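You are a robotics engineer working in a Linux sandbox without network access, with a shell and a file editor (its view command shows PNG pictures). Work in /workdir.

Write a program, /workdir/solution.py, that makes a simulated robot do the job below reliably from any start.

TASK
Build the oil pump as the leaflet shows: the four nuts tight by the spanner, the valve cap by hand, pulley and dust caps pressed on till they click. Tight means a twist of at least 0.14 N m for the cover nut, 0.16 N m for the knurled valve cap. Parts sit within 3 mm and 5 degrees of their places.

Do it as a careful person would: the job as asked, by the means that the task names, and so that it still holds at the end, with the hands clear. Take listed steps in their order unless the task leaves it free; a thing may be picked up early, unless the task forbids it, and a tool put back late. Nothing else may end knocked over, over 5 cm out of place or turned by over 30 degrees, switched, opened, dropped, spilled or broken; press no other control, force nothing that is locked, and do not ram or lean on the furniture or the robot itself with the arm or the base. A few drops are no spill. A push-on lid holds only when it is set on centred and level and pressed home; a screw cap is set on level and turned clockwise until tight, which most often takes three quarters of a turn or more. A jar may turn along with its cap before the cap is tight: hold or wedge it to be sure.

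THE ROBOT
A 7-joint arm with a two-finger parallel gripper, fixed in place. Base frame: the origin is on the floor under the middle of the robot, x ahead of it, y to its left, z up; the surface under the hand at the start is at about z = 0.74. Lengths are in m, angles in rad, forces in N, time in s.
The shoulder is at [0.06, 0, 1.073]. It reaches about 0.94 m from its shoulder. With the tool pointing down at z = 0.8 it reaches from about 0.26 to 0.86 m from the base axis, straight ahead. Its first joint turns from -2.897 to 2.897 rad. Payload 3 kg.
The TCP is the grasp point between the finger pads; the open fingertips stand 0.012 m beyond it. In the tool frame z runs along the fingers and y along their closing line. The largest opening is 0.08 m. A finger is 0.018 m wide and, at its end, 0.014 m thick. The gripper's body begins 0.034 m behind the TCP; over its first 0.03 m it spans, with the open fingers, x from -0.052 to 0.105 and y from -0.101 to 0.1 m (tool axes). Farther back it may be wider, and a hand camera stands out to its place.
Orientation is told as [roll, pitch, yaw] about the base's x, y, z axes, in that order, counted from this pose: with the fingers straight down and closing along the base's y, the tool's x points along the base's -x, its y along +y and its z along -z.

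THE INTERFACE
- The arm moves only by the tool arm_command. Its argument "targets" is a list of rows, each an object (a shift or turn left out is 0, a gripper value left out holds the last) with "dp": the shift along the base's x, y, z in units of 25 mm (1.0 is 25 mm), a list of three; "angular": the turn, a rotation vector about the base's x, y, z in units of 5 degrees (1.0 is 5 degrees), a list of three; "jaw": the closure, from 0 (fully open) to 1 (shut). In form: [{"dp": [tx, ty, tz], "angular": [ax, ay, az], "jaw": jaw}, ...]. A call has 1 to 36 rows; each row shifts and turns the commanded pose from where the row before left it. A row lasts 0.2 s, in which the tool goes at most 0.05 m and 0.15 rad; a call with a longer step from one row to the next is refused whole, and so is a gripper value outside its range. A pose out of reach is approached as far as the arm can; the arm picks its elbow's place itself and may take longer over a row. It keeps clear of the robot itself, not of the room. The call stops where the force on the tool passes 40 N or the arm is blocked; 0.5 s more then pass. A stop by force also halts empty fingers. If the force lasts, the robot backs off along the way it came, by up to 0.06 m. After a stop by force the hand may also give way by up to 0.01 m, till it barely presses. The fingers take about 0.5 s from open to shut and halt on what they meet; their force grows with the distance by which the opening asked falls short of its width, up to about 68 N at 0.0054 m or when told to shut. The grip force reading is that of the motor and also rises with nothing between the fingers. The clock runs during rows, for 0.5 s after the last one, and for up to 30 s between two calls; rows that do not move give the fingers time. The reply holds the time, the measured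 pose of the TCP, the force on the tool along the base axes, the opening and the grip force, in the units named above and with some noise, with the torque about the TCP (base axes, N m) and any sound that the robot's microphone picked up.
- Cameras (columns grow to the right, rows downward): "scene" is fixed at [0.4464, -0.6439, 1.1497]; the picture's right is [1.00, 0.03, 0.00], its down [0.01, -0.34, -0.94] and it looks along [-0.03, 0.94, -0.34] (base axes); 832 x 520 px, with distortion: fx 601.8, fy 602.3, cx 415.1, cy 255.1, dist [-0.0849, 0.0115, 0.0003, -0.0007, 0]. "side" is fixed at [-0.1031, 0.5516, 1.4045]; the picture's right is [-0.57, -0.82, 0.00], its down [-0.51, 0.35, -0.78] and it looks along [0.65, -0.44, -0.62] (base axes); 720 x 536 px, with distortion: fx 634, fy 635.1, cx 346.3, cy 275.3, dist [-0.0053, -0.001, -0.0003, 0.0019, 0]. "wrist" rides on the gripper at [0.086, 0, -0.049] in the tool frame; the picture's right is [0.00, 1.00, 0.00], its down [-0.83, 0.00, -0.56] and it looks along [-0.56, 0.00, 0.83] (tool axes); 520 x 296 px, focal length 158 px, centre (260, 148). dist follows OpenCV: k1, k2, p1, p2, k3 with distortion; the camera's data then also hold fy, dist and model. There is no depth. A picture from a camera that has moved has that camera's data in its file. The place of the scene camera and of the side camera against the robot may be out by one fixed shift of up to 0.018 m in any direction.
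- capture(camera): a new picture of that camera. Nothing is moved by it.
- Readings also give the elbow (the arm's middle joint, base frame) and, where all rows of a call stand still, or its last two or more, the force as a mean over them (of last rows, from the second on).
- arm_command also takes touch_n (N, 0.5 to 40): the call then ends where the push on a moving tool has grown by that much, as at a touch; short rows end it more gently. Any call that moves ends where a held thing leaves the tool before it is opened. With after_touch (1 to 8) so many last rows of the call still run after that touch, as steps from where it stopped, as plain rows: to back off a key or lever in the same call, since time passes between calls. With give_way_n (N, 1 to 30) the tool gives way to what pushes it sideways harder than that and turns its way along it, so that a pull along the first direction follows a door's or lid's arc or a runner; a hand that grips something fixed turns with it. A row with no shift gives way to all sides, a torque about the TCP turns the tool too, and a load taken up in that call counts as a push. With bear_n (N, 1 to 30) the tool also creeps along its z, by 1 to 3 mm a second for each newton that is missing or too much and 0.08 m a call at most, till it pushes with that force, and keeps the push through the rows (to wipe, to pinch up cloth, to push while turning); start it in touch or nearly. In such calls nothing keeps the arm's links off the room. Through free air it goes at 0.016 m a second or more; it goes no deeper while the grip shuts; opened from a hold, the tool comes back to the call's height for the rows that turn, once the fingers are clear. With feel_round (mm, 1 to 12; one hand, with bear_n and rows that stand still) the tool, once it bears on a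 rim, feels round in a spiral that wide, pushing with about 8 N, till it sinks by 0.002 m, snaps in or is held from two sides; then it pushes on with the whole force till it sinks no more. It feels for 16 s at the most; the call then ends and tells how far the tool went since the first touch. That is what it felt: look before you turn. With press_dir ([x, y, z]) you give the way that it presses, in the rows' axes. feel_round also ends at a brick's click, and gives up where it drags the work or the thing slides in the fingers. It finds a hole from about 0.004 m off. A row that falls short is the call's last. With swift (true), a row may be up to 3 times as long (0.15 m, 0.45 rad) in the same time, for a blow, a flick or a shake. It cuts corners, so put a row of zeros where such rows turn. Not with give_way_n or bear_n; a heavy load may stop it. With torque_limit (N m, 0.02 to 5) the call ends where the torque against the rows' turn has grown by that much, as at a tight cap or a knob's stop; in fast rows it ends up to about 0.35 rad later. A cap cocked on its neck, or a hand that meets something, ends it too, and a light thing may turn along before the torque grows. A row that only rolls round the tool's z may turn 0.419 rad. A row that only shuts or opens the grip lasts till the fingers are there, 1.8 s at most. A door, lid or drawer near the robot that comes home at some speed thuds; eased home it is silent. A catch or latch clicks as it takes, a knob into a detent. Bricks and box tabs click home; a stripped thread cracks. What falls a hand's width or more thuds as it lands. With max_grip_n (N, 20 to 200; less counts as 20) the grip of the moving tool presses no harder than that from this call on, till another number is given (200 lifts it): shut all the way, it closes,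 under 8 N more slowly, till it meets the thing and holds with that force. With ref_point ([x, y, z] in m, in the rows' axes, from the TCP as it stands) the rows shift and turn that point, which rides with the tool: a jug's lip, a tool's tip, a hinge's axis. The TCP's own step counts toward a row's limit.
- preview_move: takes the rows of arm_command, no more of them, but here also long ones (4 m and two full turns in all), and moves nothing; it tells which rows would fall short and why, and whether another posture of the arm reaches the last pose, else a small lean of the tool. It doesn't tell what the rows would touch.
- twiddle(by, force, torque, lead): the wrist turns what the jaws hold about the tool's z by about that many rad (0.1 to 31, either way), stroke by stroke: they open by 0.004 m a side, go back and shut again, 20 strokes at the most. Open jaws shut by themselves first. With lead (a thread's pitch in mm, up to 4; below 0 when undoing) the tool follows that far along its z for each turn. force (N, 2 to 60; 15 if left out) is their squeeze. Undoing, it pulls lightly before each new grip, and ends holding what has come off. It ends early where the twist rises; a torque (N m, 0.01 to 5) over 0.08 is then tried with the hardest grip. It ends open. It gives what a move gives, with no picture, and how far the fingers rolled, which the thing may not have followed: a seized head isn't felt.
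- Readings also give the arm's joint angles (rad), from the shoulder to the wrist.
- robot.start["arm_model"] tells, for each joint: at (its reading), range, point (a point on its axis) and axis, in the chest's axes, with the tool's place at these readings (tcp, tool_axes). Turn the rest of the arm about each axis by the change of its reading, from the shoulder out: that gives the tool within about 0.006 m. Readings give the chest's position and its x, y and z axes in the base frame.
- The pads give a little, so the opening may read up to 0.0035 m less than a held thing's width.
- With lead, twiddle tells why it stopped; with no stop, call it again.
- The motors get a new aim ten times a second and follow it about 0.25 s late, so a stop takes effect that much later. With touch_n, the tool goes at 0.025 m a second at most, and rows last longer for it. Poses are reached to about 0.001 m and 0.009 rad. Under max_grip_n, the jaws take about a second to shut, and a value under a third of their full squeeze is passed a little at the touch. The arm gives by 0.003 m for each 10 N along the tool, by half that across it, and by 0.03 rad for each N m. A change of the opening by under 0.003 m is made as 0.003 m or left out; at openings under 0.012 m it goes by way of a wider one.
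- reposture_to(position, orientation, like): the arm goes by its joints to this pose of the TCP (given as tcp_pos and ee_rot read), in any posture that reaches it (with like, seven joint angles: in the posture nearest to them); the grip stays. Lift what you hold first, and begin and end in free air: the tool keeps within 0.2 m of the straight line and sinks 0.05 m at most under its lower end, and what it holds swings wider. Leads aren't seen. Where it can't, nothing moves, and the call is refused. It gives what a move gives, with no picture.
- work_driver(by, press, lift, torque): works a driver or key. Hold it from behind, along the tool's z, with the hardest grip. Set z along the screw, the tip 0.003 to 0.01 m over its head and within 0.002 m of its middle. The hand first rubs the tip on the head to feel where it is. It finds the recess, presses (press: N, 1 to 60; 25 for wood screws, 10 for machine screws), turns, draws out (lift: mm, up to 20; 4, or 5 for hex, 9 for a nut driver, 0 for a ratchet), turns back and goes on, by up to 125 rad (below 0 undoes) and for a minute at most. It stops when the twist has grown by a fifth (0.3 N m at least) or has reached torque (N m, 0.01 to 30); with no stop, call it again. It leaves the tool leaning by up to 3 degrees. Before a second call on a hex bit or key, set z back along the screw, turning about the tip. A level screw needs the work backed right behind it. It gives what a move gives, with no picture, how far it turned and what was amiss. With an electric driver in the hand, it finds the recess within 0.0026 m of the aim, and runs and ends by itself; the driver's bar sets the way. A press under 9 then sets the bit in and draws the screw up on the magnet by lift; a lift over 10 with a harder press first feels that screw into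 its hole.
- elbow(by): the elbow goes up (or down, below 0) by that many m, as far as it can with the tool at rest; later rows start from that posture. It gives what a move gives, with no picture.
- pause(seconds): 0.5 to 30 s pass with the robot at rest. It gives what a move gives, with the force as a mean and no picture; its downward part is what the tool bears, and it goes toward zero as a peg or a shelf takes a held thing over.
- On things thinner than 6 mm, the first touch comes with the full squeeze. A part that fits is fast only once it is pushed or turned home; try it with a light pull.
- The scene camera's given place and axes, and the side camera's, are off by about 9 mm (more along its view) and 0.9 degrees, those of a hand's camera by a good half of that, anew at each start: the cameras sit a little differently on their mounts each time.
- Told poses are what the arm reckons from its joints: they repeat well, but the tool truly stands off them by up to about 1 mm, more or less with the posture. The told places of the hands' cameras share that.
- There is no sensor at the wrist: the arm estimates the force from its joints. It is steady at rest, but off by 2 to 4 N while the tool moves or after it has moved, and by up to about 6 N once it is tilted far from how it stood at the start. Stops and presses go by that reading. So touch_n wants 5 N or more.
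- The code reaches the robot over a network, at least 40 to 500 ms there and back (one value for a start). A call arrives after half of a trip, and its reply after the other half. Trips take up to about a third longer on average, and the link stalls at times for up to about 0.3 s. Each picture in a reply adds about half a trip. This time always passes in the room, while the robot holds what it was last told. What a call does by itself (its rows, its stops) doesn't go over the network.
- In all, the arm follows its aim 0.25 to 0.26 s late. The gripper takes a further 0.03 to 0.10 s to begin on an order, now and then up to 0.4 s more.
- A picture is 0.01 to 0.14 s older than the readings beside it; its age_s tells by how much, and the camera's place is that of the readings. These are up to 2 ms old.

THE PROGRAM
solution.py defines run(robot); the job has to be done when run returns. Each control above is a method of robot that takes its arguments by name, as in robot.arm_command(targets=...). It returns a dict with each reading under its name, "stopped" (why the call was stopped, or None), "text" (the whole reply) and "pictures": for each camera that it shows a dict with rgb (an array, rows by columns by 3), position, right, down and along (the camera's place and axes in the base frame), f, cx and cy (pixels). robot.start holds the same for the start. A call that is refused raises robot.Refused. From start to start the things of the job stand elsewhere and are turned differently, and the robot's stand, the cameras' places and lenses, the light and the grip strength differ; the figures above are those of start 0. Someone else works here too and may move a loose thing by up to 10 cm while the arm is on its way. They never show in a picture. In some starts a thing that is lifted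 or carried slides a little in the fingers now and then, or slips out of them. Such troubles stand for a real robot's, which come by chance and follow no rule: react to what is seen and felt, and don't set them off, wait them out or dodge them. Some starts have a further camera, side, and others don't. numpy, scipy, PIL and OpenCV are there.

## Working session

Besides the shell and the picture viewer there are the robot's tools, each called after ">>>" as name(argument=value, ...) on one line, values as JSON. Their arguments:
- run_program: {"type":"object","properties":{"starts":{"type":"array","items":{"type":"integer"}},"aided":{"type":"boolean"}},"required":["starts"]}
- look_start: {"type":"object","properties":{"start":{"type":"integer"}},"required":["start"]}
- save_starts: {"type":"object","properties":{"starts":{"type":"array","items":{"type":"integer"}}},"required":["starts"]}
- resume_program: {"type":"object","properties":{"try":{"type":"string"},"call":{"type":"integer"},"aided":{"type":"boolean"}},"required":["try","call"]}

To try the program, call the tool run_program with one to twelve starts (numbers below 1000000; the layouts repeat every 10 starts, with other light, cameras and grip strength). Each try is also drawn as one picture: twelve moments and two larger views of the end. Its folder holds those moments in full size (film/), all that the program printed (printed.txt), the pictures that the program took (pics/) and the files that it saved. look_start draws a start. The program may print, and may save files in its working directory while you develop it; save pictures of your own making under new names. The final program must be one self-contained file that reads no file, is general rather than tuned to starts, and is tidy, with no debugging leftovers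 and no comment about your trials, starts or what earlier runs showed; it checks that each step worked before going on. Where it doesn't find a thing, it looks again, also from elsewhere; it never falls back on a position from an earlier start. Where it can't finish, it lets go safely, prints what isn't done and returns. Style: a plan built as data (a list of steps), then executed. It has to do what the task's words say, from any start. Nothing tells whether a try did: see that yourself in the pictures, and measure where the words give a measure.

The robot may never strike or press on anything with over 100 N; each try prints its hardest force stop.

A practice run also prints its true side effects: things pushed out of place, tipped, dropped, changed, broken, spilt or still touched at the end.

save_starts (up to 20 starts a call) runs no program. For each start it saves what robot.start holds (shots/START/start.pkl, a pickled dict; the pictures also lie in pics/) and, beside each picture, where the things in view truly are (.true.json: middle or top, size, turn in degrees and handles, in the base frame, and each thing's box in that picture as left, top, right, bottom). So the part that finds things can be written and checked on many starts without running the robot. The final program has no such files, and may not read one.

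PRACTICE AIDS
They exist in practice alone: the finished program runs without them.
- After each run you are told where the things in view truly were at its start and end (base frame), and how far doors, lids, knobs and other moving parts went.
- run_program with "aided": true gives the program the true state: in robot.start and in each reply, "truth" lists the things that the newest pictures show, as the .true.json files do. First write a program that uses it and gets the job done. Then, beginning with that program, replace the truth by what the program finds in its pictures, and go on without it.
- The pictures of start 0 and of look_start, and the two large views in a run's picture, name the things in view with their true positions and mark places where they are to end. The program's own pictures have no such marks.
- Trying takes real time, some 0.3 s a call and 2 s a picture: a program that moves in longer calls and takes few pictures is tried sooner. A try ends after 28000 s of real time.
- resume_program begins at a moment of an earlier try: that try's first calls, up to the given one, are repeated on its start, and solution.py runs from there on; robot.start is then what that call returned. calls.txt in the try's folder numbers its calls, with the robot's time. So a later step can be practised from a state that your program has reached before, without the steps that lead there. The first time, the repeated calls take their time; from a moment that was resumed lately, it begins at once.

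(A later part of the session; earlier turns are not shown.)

>>> run_program(starts=[20,21,22,23,24,25,26,27,28,29])

```text
start 20: the program ran to its end; ended at 11 s after 8 calls; force stops 0; side effects: none; picture: runs/030_start20/film.png
truly, at the start (base frame, m): bronze bush middle [0.61, 0.187, 0.749], turned 179.0 degrees; dowel pin middle [0.356, -0.103, 0.765], turned -85.0 degrees; bronze bush middle [0.646, 0.154, 0.749], turned -109.0 degrees; dowel pin middle [0.361, -0.155, 0.765], turned -85.0 degrees; shaft seal middle [0.582, -0.002, 0.745], turned -87.0 degrees; gear chamber middle [0.353, 0.446, 0.764], turned -96.0 degrees; copper gasket middle [0.452, 0.436, 0.767], turned -96.0 degrees; pump cover middle [0.557, 0.426, 0.764], turned -96.0 degrees; long-shaft gear middle [0.404, 0.104, 0.779], turned -151.0 degrees; short-shaft gear middle [0.325, 0.126, 0.763], turned 132.0 degrees; valve piston middle [0.359, 0.238, 0.748], turned -173.0 degrees; valve spring middle [0.51, -0.141, 0.765], turned -85.0 degrees; cover nut middle [0.406, -0.099, 0.759], turned -85.0 degrees; cover nut middle [0.411, -0.15, 0.759], turned -85.0 degrees; cover nut middle [0.462, 0.058, 0.755], turned 43.0 degrees; cover nut middle [0.46, -0.146, 0.759], turned -85.0 degrees
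truly, at the end (base frame, m): bronze bush middle [0.61, 0.187, 0.749], turned 179.0 degrees; dowel pin middle [0.356, -0.103, 0.765], turned -85.0 degrees; bronze bush middle [0.646, 0.154, 0.749], turned -109.0 degrees; dowel pin middle [0.361, -0.155, 0.765], turned -85.0 degrees; shaft seal middle [0.582, -0.002, 0.745], turned -87.0 degrees; gear chamber middle [0.353, 0.446, 0.764], turned -96.0 degrees; copper gasket middle [0.452, 0.436, 0.767], turned -96.0 degrees; pump cover middle [0.557, 0.426, 0.764], turned -96.0 degrees; long-shaft gear middle [0.404, 0.104, 0.779], turned -151.0 degrees; short-shaft gear middle [0.325, 0.126, 0.763], turned 132.0 degrees; valve piston middle [0.359, 0.238, 0.748], turned -173.0 degrees; valve spring middle [0.51, -0.141, 0.765], turned -85.0 degrees; cover nut middle [0.406, -0.099, 0.759], turned -85.0 degrees; cover nut middle [0.411, -0.15, 0.759], turned -85.0 degrees; cover nut middle [0.462, 0.058, 0.755], turned 43.0 degrees; cover nut middle [0.46, -0.146, 0.759], turned -85.0 degrees

start 21: the program ran to its end; ended at 11 s after 8 calls; force stops 0; side effects: none; picture: runs/030_start21/film.png
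truly, at the start (base frame, m): bronze bush middle [0.559, 0.029, 0.749], turned 125.0 degrees; dowel pin middle [0.331, -0.173, 0.765], turned -131.0 degrees; bronze bush middle [0.706, -0.175, 0.749], turned 93.0 degrees; dowel pin middle [0.296, -0.212, 0.765], turned -131.0 degrees; shaft seal middle [0.541, -0.165, 0.755], turned -139.0 degrees; gear chamber middle [0.748, 0.157, 0.764], turned -138.0 degrees; copper gasket middle [0.815, 0.082, 0.767], turned -138.0 degrees; pump cover middle [0.885, 0.004, 0.764], turned -138.0 degrees; long-shaft gear middle [0.468, -0.035, 0.779], turned 45.0 degrees; short-shaft gear middle [0.681, -0.243, 0.763], turned -40.0 degrees; valve piston middle [0.496, -0.088, 0.748], turned -50.0 degrees; valve spring middle [0.469, -0.105, 0.751], turned -87.0 degrees; cover nut middle [0.416, -0.071, 0.745], turned 152.0 degrees; cover nut middle [0.334, -0.245, 0.759], turned -131.0 degrees; cover nut middle [0.406, -0.239, 0.759], turned -131.0 degrees; cover nut middle [0.371, -0.278, 0.759], turned -131.0 degrees
truly, at the end (base frame, m): bronze bush middle [0.559, 0.029, 0.749], turned 125.0 degrees; dowel pin middle [0.331, -0.173, 0.765], turned -131.0 degrees; bronze bush middle [0.706, -0.175, 0.749], turned 93.0 degrees; dowel pin middle [0.296, -0.212, 0.765], turned -131.0 degrees; shaft seal middle [0.541, -0.165, 0.755], turned -139.0 degrees; gear chamber middle [0.748, 0.157, 0.764], turned -138.0 degrees; copper gasket middle [0.815, 0.082, 0.767], turned -138.0 degrees; pump cover middle [0.885, 0.004, 0.764], turned -138.0 degrees; long-shaft gear middle [0.468, -0.035, 0.779], turned 45.0 degrees; short-shaft gear middle [0.681, -0.243, 0.763], turned -40.0 degrees; valve piston middle [0.496, -0.088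, 0.748], turned -50.0 degrees; valve spring middle [0.469, -0.105, 0.751], turned -87.0 degrees; cover nut middle [0.416, -0.071, 0.745], turned 152.0 degrees; cover nut middle [0.334, -0.245, 0.759], turned -131.0 degrees; cover nut middle [0.406, -0.239, 0.759], turned -131.0 degrees; cover nut middle [0.371, -0.278, 0.759], turned -131.0 degrees

start 22: the program ran to its end; ended at 13 s after 8 calls; force stops 0; side effects: none; picture: runs/030_start22/film.png
truly, at the start (base frame, m): bronze bush middle [0.623, 0.42, 0.763], turned -89.0 degrees; dowel pin middle [0.358, 0.016, 0.765], turned -88.0 degrees; bronze bush middle [0.415, 0.245, 0.749], turned 75.0 degrees; dowel pin middle [0.36, -0.036, 0.765], turned -88.0 degrees; shaft seal middle [0.418, 0.089, 0.745], turned 160.0 degrees; gear chamber middle [0.399, 0.505, 0.764], turned -89.0 degrees; copper gasket middle [0.499, 0.506, 0.767], turned -89.0 degrees; pump cover middle [0.604, 0.507, 0.764], turned -89.0 degrees; long-shaft gear middle [0.594, 0.231, 0.779], turned 73.0 degrees; short-shaft gear middle [0.338, 0.225, 0.763], turned 140.0 degrees; valve piston middle [0.705, 0.212, 0.748], turned 122.0 degrees; valve spring middle [0.357, 0.11, 0.751], turned -161.0 degrees; cover nut middle [0.396, 0.161, 0.745], turned 112.0 degrees; cover nut middle [0.41, -0.034, 0.759], turned -88.0 degrees; cover nut middle [0.535, 0.138, 0.755], turned -107.0 degrees; cover nut middle [0.46, -0.032, 0.759], turned -88.0 degrees
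truly, at the end (base frame, m): bronze bush middle [0.623, 0.42, 0.763], turned -89.0 degrees; dowel pin middle [0.358, 0.016, 0.765], turned -88.0 degrees; bronze bush middle [0.415, 0.245, 0.749], turned 75.0 degrees; dowel pin middle [0.36, -0.036, 0.765], turned -88.0 degrees; shaft seal middle [0.418, 0.089, 0.745], turned 160.0 degrees; gear chamber middle [0.399, 0.505, 0.764], turned -89.0 degrees; copper gasket middle [0.499, 0.506, 0.767], turned -89.0 degrees; pump cover middle [0.604, 0.507, 0.764], turned -89.0 degrees; long-shaft gear middle [0.594, 0.231, 0.779], turned 73.0 degrees; short-shaft gear middle [0.338, 0.225, 0.763], turned 140.0 degrees; valve piston middle [0.705, 0.212, 0.748], turned 122.0 degrees; valve spring middle [0.357, 0.11, 0.751], turned -161.0 degrees; cover nut middle [0.396, 0.161, 0.745], turned 112.0 degrees; cover nut middle [0.41, -0.034, 0.759], turned -88.0 degrees; cover nut middle [0.535, 0.138, 0.755], turned -107.0 degrees; cover nut middle [0.46, -0.032, 0.759], turned -88.0 degrees

start 23: the program ran to its end; ended at 11 s after 8 calls; force stops 0; side effects: none; picture: runs/030_start23/film.png
truly, at the start (base frame, m): bronze bush middle [0.724, 0.442, 0.763], turned -91.0 degrees; dowel pin middle [0.463, 0.045, 0.765], turned -92.0 degrees; bronze bush middle [0.496, 0.221, 0.749], turned 92.0 degrees; dowel pin middle [0.461, -0.007, 0.765], turned -92.0 degrees; shaft seal middle [0.687, 0.284, 0.745], turned 22.0 degrees; gear chamber middle [0.503, 0.533, 0.764], turned -91.0 degrees; copper gasket middle [0.603, 0.531, 0.767], turned -91.0 degrees; pump cover middle [0.708, 0.529, 0.764], turned -91.0 degrees; long-shaft gear middle [0.506, 0.272, 0.779], turned -73.0 degrees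; short-shaft gear middle [0.395, 0.182, 0.763], turned -58.0 degrees; valve piston middle [0.441, 0.268, 0.748], turned -139.0 degrees; valve spring middle [0.773, -0.024, 0.751], turned 66.0 degrees; cover nut middle [0.444, 0.233, 0.745], turned 113.0 degrees; cover nut middle [0.511, -0.01, 0.759], turned -92.0 degrees; cover nut middle [0.563, 0.04, 0.759], turned -92.0 degrees; cover nut middle [0.561, -0.012, 0.759], turned -92.0 degrees
truly, at the end (base frame, m): bronze bush middle [0.724, 0.442, 0.763], turned -91.0 degrees; dowel pin middle [0.463, 0.045, 0.765], turned -92.0 degrees; bronze bush middle [0.496, 0.221, 0.749], turned 92.0 degrees; dowel pin middle [0.461, -0.007, 0.765], turned -92.0 degrees; shaft seal middle [0.687, 0.284, 0.745], turned 22.0 degrees; gear chamber middle [0.503, 0.533, 0.764], turned -91.0 degrees; copper gasket middle [0.603, 0.531, 0.767], turned -91.0 degrees; pump cover middle [0.708, 0.529, 0.764], turned -91.0 degrees; long-shaft gear middle [0.506, 0.272, 0.779], turned -73.0 degrees; short-shaft gear middle [0.395, 0.182, 0.763], turned -58.0 degrees; valve piston middle [0.441, 0.268, 0.748], turned -139.0 degrees; valve spring middle [0.773, -0.024, 0.751], turned 66.0 degrees; cover nut middle [0.444, 0.233, 0.745], turned 113.0 degrees; cover nut middle [0.511, -0.01, 0.759], turned -92.0 degrees; cover nut middle [0.563, 0.04, 0.759], turned -92.0 degrees; cover nut middle [0.561, -0.012, 0.759], turned -92.0 degrees

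start 24: the program ran to its end; ended at 10 s after 8 calls; force stops 0; side effects: none; picture: runs/030_start24/film.png
truly, at the start (base frame, m): bronze bush middle [0.255, 0.436, 0.749], turned -83.0 degrees; dowel pin middle [0.332, 0.33, 0.765], turned -53.0 degrees; bronze bush middle [0.108, 0.412, 0.749], turned 50.0 degrees; dowel pin middle [0.363, 0.288, 0.765], turned -53.0 degrees; shaft seal middle [0.371, 0.545, 0.745], turned -152.0 degrees; gear chamber middle [-0.046, 0.66, 0.764], turned -50.0 degrees; copper gasket middle [0.03, 0.725, 0.767], turned -50.0 degrees; pump cover middle [0.11, 0.793, 0.764], turned -49.0 degrees; long-shaft gear middle [0.172, 0.45, 0.779], turned 105.0 degrees; short-shaft gear middle [0.079, 0.622, 0.767], turned -50.0 degrees; valve piston middle [0.292, 0.634, 0.748], turned 5.0 degrees; valve spring middle [0.403, 0.629, 0.751], turned 117.0 degrees; cover nut middle [0.176, 0.38, 0.745], turned -99.0 degrees; cover nut middle [0.403, 0.318, 0.759], turned -53.0 degrees; cover nut middle [0.412, 0.39, 0.759], turned -53.0 degrees; cover nut middle [0.443, 0.348, 0.759], turned -53.0 degrees
truly, at the end (base frame, m): bronze bush middle [0.255, 0.436, 0.749], turned -83.0 degrees; dowel pin middle [0.332, 0.33, 0.765], turned -53.0 degrees; bronze bush middle [0.108, 0.412, 0.749], turned 50.0 degrees; dowel pin middle [0.363, 0.288, 0.765], turned -53.0 degrees; shaft seal middle [0.371, 0.545, 0.745], turned -152.0 degrees; gear chamber middle [-0.046, 0.66, 0.764], turned -50.0 degrees; copper gasket middle [0.03, 0.725, 0.767], turned -50.0 degrees; pump cover middle [0.11, 0.793, 0.764], turned -49.0 degrees; long-shaft gear middle [0.172, 0.45, 0.779], turned 105.0 degrees; short-shaft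 gear middle [0.079, 0.622, 0.767], turned -50.0 degrees; valve piston middle [0.292, 0.634, 0.748], turned 5.0 degrees; valve spring middle [0.403, 0.629, 0.751], turned 117.0 degrees; cover nut middle [0.176, 0.38, 0.745], turned -99.0 degrees; cover nut middle [0.403, 0.318, 0.759], turned -53.0 degrees; cover nut middle [0.412, 0.39, 0.759], turned -53.0 degrees; cover nut middle [0.443, 0.348, 0.759], turned -53.0 degrees

start 25: the program ran to its end; ended at 9 s after 8 calls; force stops 0; side effects: none; picture: runs/030_start25/film.png
truly, at the start (base frame, m): bronze bush middle [0.152, 0.77, 0.763], turned -48.0 degrees; dowel pin middle [0.316, 0.336, 0.765], turned -37.0 degrees; bronze bush middle [0.162, 0.572, 0.759], turned -88.0 degrees; dowel pin middle [0.358, 0.304, 0.765], turned -37.0 degrees; shaft seal middle [0.361, 0.678, 0.745], turned 26.0 degrees; gear chamber middle [-0.072, 0.687, 0.764], turned -48.0 degrees; copper gasket middle [0.003, 0.754, 0.767], turned -48.0 degrees; pump cover middle [0.081, 0.823, 0.764], turned -48.0 degrees; long-shaft gear middle [0.307, 0.621, 0.779], turned 53.0 degrees; short-shaft gear middle [0.16, 0.449, 0.763], turned -35.0 degrees; valve piston middle [0.19, 0.399, 0.748], turned 80.0 degrees; valve spring middle [0.086, 0.5, 0.751], turned 56.0 degrees; cover nut middle [0.347, 0.376, 0.759], turned -37.0 degrees; cover nut middle [0.388, 0.344, 0.759], turned -37.0 degrees; cover nut middle [0.277, 0.512, 0.755], turned -53.0 degrees; cover nut middle [0.418, 0.384, 0.759], turned -37.0 degrees
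truly, at the end (base frame, m): bronze bush middle [0.152, 0.77, 0.763], turned -48.0 degrees; dowel pin middle [0.316, 0.336, 0.765], turned -37.0 degrees; bronze bush middle [0.162, 0.572, 0.759], turned -88.0 degrees; dowel pin middle [0.358, 0.304, 0.765], turned -37.0 degrees; shaft seal middle [0.361, 0.678, 0.745], turned 26.0 degrees; gear chamber middle [-0.072, 0.687, 0.764], turned -48.0 degrees; copper gasket middle [0.003, 0.754, 0.767], turned -48.0 degrees; pump cover middle [0.081, 0.823, 0.764], turned -48.0 degrees; long-shaft gear middle [0.307, 0.621, 0.779], turned 53.0 degrees; short-shaft gear middle [0.16, 0.449, 0.763], turned -35.0 degrees; valve piston middle [0.19, 0.399, 0.748], turned 80.0 degrees; valve spring middle [0.086, 0.5, 0.751], turned 56.0 degrees; cover nut middle [0.347, 0.376, 0.759], turned -37.0 degrees; cover nut middle [0.388, 0.344, 0.759], turned -37.0 degrees; cover nut middle [0.277, 0.512, 0.755], turned -53.0 degrees; cover nut middle [0.418, 0.384, 0.759], turned -37.0 degrees

start 26: the program ran to its end; ended at 9 s after 8 calls; force stops 0; side effects: none; picture: runs/030_start26/film.png
truly, at the start (base frame, m): bronze bush middle [0.466, 0.557, 0.749], turned 88.0 degrees; dowel pin middle [0.435, 0.31, 0.765], turned -53.0 degrees; bronze bush middle [0.278, 0.429, 0.749], turned 39.0 degrees; dowel pin middle [0.467, 0.268, 0.765], turned -53.0 degrees; shaft seal middle [0.474, 0.436, 0.751], turned -117.0 degrees; gear chamber middle [0.088, 0.601, 0.764], turned -39.0 degrees; copper gasket middle [0.15, 0.679, 0.767], turned -39.0 degrees; pump cover middle [0.216, 0.76, 0.764], turned -39.0 degrees; long-shaft gear middle [0.219, 0.403, 0.779], turned -172.0 degrees; short-shaft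 gear middle [0.297, 0.324, 0.763], turned 134.0 degrees; valve piston middle [0.504, 0.492, 0.748], turned -94.0 degrees; valve spring middle [0.332, 0.553, 0.761], turned -137.0 degrees; cover nut middle [0.264, 0.363, 0.745], turned -119.0 degrees; cover nut middle [0.507, 0.298, 0.759], turned -53.0 degrees; cover nut middle [0.429, 0.429, 0.755], turned 150.0 degrees; cover nut middle [0.547, 0.328, 0.759], turned -53.0 degrees
truly, at the end (base frame, m): bronze bush middle [0.466, 0.557, 0.749], turned 88.0 degrees; dowel pin middle [0.435, 0.31, 0.765], turned -53.0 degrees; bronze bush middle [0.278, 0.429, 0.749], turned 39.0 degrees; dowel pin middle [0.467, 0.268, 0.765], turned -53.0 degrees; shaft seal middle [0.474, 0.436, 0.751], turned -117.0 degrees; gear chamber middle [0.088, 0.601, 0.764], turned -39.0 degrees; copper gasket middle [0.15, 0.679, 0.767], turned -39.0 degrees; pump cover middle [0.216, 0.76, 0.764], turned -39.0 degrees; long-shaft gear middle [0.219, 0.403, 0.779], turned -172.0 degrees; short-shaft gear middle [0.297, 0.324, 0.763], turned 134.0 degrees; valve piston middle [0.504, 0.492, 0.748], turned -94.0 degrees; valve spring middle [0.332, 0.553, 0.761], turned -137.0 degrees; cover nut middle [0.264, 0.363, 0.745], turned -119.0 degrees; cover nut middle [0.507, 0.298, 0.759], turned -53.0 degrees; cover nut middle [0.429, 0.429, 0.755], turned 150.0 degrees; cover nut middle [0.547, 0.328, 0.759], turned -53.0 degrees

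start 27: the program ran to its end; ended at 12 s after 8 calls; force stops 0; side effects: none; picture: runs/030_start27/film.png
truly, at the start (base frame, m): bronze bush middle [0.27, 0.743, 0.763], turned -43.0 degrees; dowel pin middle [0.397, 0.235, 0.765], turned -32.0 degrees; bronze bush middle [0.243, 0.513, 0.759], turned -160.0 degrees; dowel pin middle [0.441, 0.208, 0.765], turned -32.0 degrees; shaft seal middle [0.257, 0.335, 0.745], turned -35.0 degrees; gear chamber middle [0.163, 0.424, 0.75], turned 17.0 degrees; copper gasket middle [0.123, 0.712, 0.767], turned -43.0 degrees; pump cover middle [0.194, 0.789, 0.764], turned -43.0 degrees; long-shaft gear middle [0.132, 0.561, 0.783], turned -43.0 degrees; short-shaft gear middle [0.31, 0.378, 0.763], turned 168.0 degrees; valve piston middle [0.483, 0.588, 0.748], turned 61.0 degrees; valve spring middle [0.378, 0.594, 0.751], turned -134.0 degrees; cover nut middle [0.423, 0.278, 0.759], turned -32.0 degrees; cover nut middle [0.467, 0.25, 0.759], turned -32.0 degrees; cover nut middle [0.363, 0.416, 0.755], turned 29.0 degrees; cover nut middle [0.494, 0.292, 0.759], turned -32.0 degrees
truly, at the end (base frame, m): bronze bush middle [0.27, 0.743, 0.763], turned -43.0 degrees; dowel pin middle [0.397, 0.235, 0.765], turned -32.0 degrees; bronze bush middle [0.243, 0.513, 0.759], turned -160.0 degrees; dowel pin middle [0.441, 0.208, 0.765], turned -32.0 degrees; shaft seal middle [0.257, 0.335, 0.745], turned -35.0 degrees; gear chamber middle [0.163, 0.424, 0.75], turned 17.0 degrees; copper gasket middle [0.123, 0.712, 0.767], turned -43.0 degrees; pump cover middle [0.194, 0.789, 0.764], turned -43.0 degrees; long-shaft gear middle [0.132, 0.561, 0.783], turned -43.0 degrees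; short-shaft gear middle [0.31, 0.378, 0.763], turned 168.0 degrees; valve piston middle [0.483, 0.588, 0.748], turned 61.0 degrees; valve spring middle [0.378, 0.594, 0.751], turned -134.0 degrees; cover nut middle [0.423, 0.278, 0.759], turned -32.0 degrees; cover nut middle [0.467, 0.25, 0.759], turned -32.0 degrees; cover nut middle [0.363, 0.416, 0.755], turned 29.0 degrees; cover nut middle [0.494, 0.292, 0.759], turned -32.0 degrees

start 28: the program ran to its end; ended at 11 s after 8 calls; force stops 0; side effects: none; picture: runs/030_start28/film.png
truly, at the start (base frame, m): bronze bush middle [-0.001, 0.44, 0.749], turned 105.0 degrees; dowel pin middle [0.304, 0.306, 0.765], turned -46.0 degrees; bronze bush middle [0.308, 0.495, 0.759], turned 64.0 degrees; dowel pin middle [0.34, 0.269, 0.765], turned -46.0 degrees; shaft seal middle [0.21, 0.357, 0.745], turned 126.0 degrees; gear chamber middle [-0.052, 0.65, 0.764], turned -43.0 degrees; copper gasket middle [0.016, 0.723, 0.767], turned -43.0 degrees; pump cover middle [0.088, 0.799, 0.764], turned -43.0 degrees; long-shaft gear middle [0.185, 0.457, 0.779], turned -79.0 degrees; short-shaft gear middle [0.275, 0.59, 0.763], turned 28.0 degrees; valve piston middle [0.13, 0.387, 0.748], turned -134.0 degrees; valve spring middle [0.313, 0.621, 0.751], turned -31.0 degrees; cover nut middle [0.154, 0.354, 0.745], turned -91.0 degrees; cover nut middle [0.377, 0.303, 0.759], turned -46.0 degrees; cover nut middle [0.248, 0.447, 0.755], turned -85.0 degrees; cover nut middle [0.413, 0.338, 0.759], turned -46.0 degrees
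truly, at the end (base frame, m): bronze bush middle [-0.001, 0.44, 0.749], turned 105.0 degrees; dowel pin middle [0.304, 0.306, 0.765], turned -46.0 degrees; bronze bush middle [0.308, 0.495, 0.759], turned 64.0 degrees; dowel pin middle [0.34, 0.269, 0.765], turned -46.0 degrees; shaft seal middle [0.21, 0.357, 0.745], turned 126.0 degrees; gear chamber middle [-0.052, 0.65, 0.764], turned -43.0 degrees; copper gasket middle [0.016, 0.723, 0.767], turned -43.0 degrees; pump cover middle [0.088, 0.799, 0.764], turned -43.0 degrees; long-shaft gear middle [0.185, 0.457, 0.779], turned -79.0 degrees; short-shaft gear middle [0.275, 0.59, 0.763], turned 28.0 degrees; valve piston middle [0.13, 0.387, 0.748], turned -134.0 degrees; valve spring middle [0.313, 0.621, 0.751], turned -31.0 degrees; cover nut middle [0.154, 0.354, 0.745], turned -91.0 degrees; cover nut middle [0.377, 0.303, 0.759], turned -46.0 degrees; cover nut middle [0.248, 0.447, 0.755], turned -85.0 degrees; cover nut middle [0.413, 0.338, 0.759], turned -46.0 degrees

start 29: the program ran to its end; ended at 9 s after 8 calls; force stops 0; side effects: none; picture: runs/030_start29/film.png
truly, at the start (base frame, m): bronze bush middle [0.687, 0.3, 0.749], turned 175.0 degrees; dowel pin middle [0.406, 0.088, 0.765], turned -91.0 degrees; bronze bush middle [0.389, 0.233, 0.749], turned -171.0 degrees; dowel pin middle [0.405, 0.036, 0.765], turned -91.0 degrees; shaft seal middle [0.665, 0.148, 0.745], turned -20.0 degrees; gear chamber middle [0.415, 0.583, 0.764], turned -90.0 degrees; copper gasket middle [0.515, 0.583, 0.767], turned -90.0 degrees; pump cover middle [0.62, 0.583, 0.764], turned -90.0 degrees; long-shaft gear middle [0.414, 0.373, 0.779], turned 52.0 degrees;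 short-shaft gear middle [0.639, 0.333, 0.763], turned 90.0 degrees; valve piston middle [0.602, 0.258, 0.748], turned -141.0 degrees; valve spring middle [0.629, 0.193, 0.751], turned -175.0 degrees; cover nut middle [0.456, 0.087, 0.759], turned -91.0 degrees; cover nut middle [0.455, 0.035, 0.759], turned -91.0 degrees; cover nut middle [0.51, 0.218, 0.755], turned -34.0 degrees; cover nut middle [0.505, 0.034, 0.759], turned -91.0 degrees
truly, at the end (base frame, m): bronze bush middle [0.687, 0.3, 0.749], turned 175.0 degrees; dowel pin middle [0.406, 0.088, 0.765], turned -91.0 degrees; bronze bush middle [0.389, 0.233, 0.749], turned -171.0 degrees; dowel pin middle [0.405, 0.036, 0.765], turned -91.0 degrees; shaft seal middle [0.665, 0.148, 0.745], turned -20.0 degrees; gear chamber middle [0.415, 0.583, 0.764], turned -90.0 degrees; copper gasket middle [0.515, 0.583, 0.767], turned -90.0 degrees; pump cover middle [0.62, 0.583, 0.764], turned -90.0 degrees; long-shaft gear middle [0.414, 0.373, 0.779], turned 52.0 degrees; short-shaft gear middle [0.639, 0.333, 0.763], turned 90.0 degrees; valve piston middle [0.602, 0.258, 0.748], turned -141.0 degrees; valve spring middle [0.629, 0.193, 0.751], turned -175.0 degrees; cover nut middle [0.456, 0.087, 0.759], turned -91.0 degrees; cover nut middle [0.455, 0.035, 0.759], turned -91.0 degrees; cover nut middle [0.51, 0.218, 0.755], turned -34.0 degrees; cover nut middle [0.505, 0.034, 0.759], turned -91.0 degrees
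```

```bash
cd /workdir && ls runs | tail -10
```

```text
030_start20
030_start21
030_start22
030_start23
030_start24
030_start25
030_start26
030_start27
030_start28
030_start29
```

```bash
cd /workdir; ls; ls dev runs; cat dev/motion.py
```

```text
dev
pics
runs
shots
solution.py
start0
v
dev:
ba0.py
ba1.py
ba2.py
ba3.py
ba4.py
ba5.py
crops.py
exp.py
geo.py
init0.pkl
motion.py
par0.pkl
par1.pkl
snaps.py
t1.py
tri0.py
util.py

runs:
002_start6
003_start0
004_start0
005_start0
006_start0
007_start0
008_start0
009_start0
010_start0
011_start0
012_start0
013_start0
014_start0
015_start0
016_start0
017_start0
018_start0
019_start0
020_start0
021_start0
022_start0
023_start0
024_start0
025_start0
026_start0
027_start0
028_start0
029_start0
030_start20
030_start21
030_start22
030_start23
030_start24
030_start25
030_start26
030_start27
030_start28
030_start29
import numpy as np, pickle
from scipy.spatial.transform import Rotation as Rot
rad=np.radians
def frame(x=0.0, y=0.0, z=0.0, yaw=0.0):
    c, s = np.cos(yaw), np.sin(yaw)
    return np.array([[c, -s, 0, x], [s, c, 0, y], [0, 0, 1, z], [0, 0, 0, 1.0]])
def carry(T,P): return np.asarray(P,float)@T[:3,:3].T+T[:3,3]
def wrap(a,period=2*np.pi): return (a+period/2)%period-period/2
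def yaw_of(T): return np.arctan2(T[1,0]-T[0,1],T[0,0]+T[1,1])
def bearing(T): return np.arctan2(T[1,3],T[0,3]-60)
def wrist(T): return wrap(yaw_of(T)-bearing(T)-np.pi/4)
def lean_of(T): return Rot.from_matrix((frame(yaw=-yaw_of(T))@T)[:3,:3]).as_rotvec()
def between(a,b,step,turn):
    dyaw=wrist(b)-wrist(a)+wrap(bearing(b)-bearing(a)); la,lb=lean_of(a),lean_of(b); d=b[:3,3]-a[:3,3]
    n=int(max(1,np.ceil(np.linalg.norm(d)/step),np.ceil(np.hypot(dyaw,np.linalg.norm(lb-la))/turn)))
    out=[]
    for k in np.arange(1,n+1)/n:
        T=frame(*(a[:3,3]+d*k),yaw_of(a)+dyaw*k); T[:3,:3]=T[:3,:3]@Rot.from_rotvec(la+(lb-la)*k).as_matrix(); out.append(T)
    return out
class Arm:
    def __init__(self, robot):
        self.robot=robot; self.note(robot.start); self.aim=self.pose.copy(); self.log=[]
    def note(self, r):
        if r.get('stops so far')!=getattr(self,'stops',r.get('stops so far')): print('!!! HARD STOP',r['t'],r['tcp_pos'],r['stopped'])
        self.stops=r.get('stops so far'); self.reply=r
        self.pose=np.eye(4); self.pose[:3,:3]=Rot.from_euler('xyz',r['ee_rot']).as_matrix(); self.pose[:3,3]=np.array(r['tcp_pos'])*1000
        self.width=r['gripper_width']*1000
        self.force=np.array(r.get('mean force',r['contact_force']))
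    def show(self,tag,ref=None,q=False):
        r=self.reply; P=self.pose if ref is None else np.linalg.inv(ref)@self.pose
        extra={k[:14]:v for k,v in r.items() if k not in ('stopped','text','t','tcp_pos','ee_rot','contact_force','mean force','torque','gripper_width','finger_force','joint angles','elbow','chest position','chest axes','pictures','truth','arm_model',"joints allow a turn about the tool's z of")}
        f=lambda v,n=1:' '.join(f'{x:.{n}f}' for x in v)
        print(f"{tag}: t={r['t']:.0f} p={f(P[:3,3])} rpy={f(Rot.from_matrix(P[:3,:3]).as_euler('xyz',degrees=True))} F={f(self.force)} T={f(r['torque'],2)} w={self.width:.1f} g={r['finger_force']:.0f} {(r['stopped'] or '')[:120].replace('the force on the tool changed by as much as was asked','touch').split('; the comm')[0]} { {k:v for k,v in extra.items() if not k.startswith('stop')} or ''}",f(r['joint angles'],2) if q else '')
    def go(self, *goals, width=None, step=45.0, turn=0.14, rest=0, **opt):
        path=[self.aim]
        for b in goals: path+=between(path[-1],b,step,turn)
        path+=[path[-1]]*(rest if goals else max(rest,1))
        rows=[{'dp':((b[:3,3]-a[:3,3])/25).tolist(),'angular':(Rot.from_matrix(b[:3,:3]@a[:3,:3].T).as_rotvec()/rad(5)).tolist()} for a,b in zip(path,path[1:])]
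        if width is not None: rows[0]['jaw']=float(1-width/80)
        for k in range(0,len(rows),36):
            self.note(self.robot.arm_command(targets=rows[k:k+36],**opt))
            short=any(k.startswith('out of reach') for k in self.reply)
            if self.reply['stopped'] or short: break
        a=path[-1]; self.aim=a.copy()
        why=self.reply['stopped'] or ''
        if "on the row's line" in why:
            d=a[:3,3]-path[0][:3,3]; d/=np.linalg.norm(d)+1e-9
            self.aim[:3,3]+=d*(d@(self.pose[:3,3]-a[:3,3]))
        elif why or short or 'bear_n' in opt or 'give_way_n' in opt:
            self.aim=self.pose.copy()
        if short: self.show('!!! SHORT')
    def settle(self,T,tol=0.3):
        for i in range(4):
            e=T[:3,3]-self.pose[:3,3]; w=Rot.from_matrix(T[:3,:3]@self.pose[:3,:3].T).as_rotvec()
            if np.linalg.norm(e[:2])<tol and np.linalg.norm(w)<0.006: break
            self.aim[:3,3]-=0.5*e; self.aim[:3,:3]=Rot.from_rotvec(-0.5*w).as_matrix()@self.aim[:3,:3]
            V=T.copy(); V[2,3]+=6
            self.go(V,T,rest=1)
    def shifted(self,x=0,y=0,z=0):
        T=self.aim.copy(); T[:3,3]+=(x,y,z); return T
    def at(self,z):
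        T=self.aim.copy(); T[2,3]=z; return T
    def straighten(self,T):
        b=bearing(T)
        self.note(self.robot.reposture_to(position=(T[:3,3]/1000).tolist(),orientation=Rot.from_matrix(T[:3,:3]).as_euler('xyz').tolist(),like=[b,0.0,0.0,2.2,0.0,0.7,-wrist(T)-np.pi/4]))
        self.aim=T.copy()
    def travel(self,T,z=900,**k):
        U=T.copy(); U[2,3]=z
        self.go(self.at(z),U,**k)
        if abs(self.reply['joint angles'][2])>0.4: self.straighten(U); self.show('  reposture',q=True)
        self.go(T)
    def snap(self,tag,cam='wrist'):
        r=self.robot.capture(camera=cam)
        self.log.append((tag,self.reply,r['pictures'][cam]))
        pickle.dump(self.log,open('log.pkl','wb')); return r.get('truth')
    def call(self,name,**k):
        self.note(getattr(self.robot,name)(**k)); self.aim=self.pose.copy()
PUMP=frame(484.65,144.05,740.0,np.radians(-90.1))
def P(x,y,z,a=90): return PUMP@frame(x,y,z,np.radians(a))
def pick(A,x,y,z,yaw,w,grip=200,up=30):
    A.travel(frame(x,y,z+40,np.radians(yaw)),width=w)
    A.go(A.at(z),step=20,rest=1); A.settle(frame(x,y,z,np.radians(yaw)))
    A.go(width=0,max_grip_n=grip); A.show('gripped')
    A.go(A.at(z+up),step=20); A.snap('held')
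def lower(A,T,n=6,step=3):
    for i in range(4):
        A.go(T,step=step,touch_n=n); A.show('lower',PUMP)
        if not A.reply['stopped'] or A.pose[2,3]<T[2,3]+2.5: return
        z=A.pose[2,3]
        A.go(rest=3,bear_n=8,feel_round=2); A.show('felt',PUMP)
        if A.pose[2,3]<T[2,3]+2.5 or A.pose[2,3]>z-1: return
        T=A.at(T[2,3])
def thing(A,name,near=None):
    near=A.pose[:3,3] if near is None else near
    L=[t for t in A.snap(name) if name in t['name']]
    if not L: return None
    t=min(L,key=lambda t:np.linalg.norm(np.array(t['centre'][:2])*1000-near[:2]))
    c=np.linalg.inv(PUMP)@np.r_[np.array(t['centre'])*1000,1]
    return (t['name'],c[:3].round(1).tolist(),round((t['yaw']+90.1+180)%360-180),t['tilt'],[round(v*1000-740) for v in t['foot_top_z']])
```

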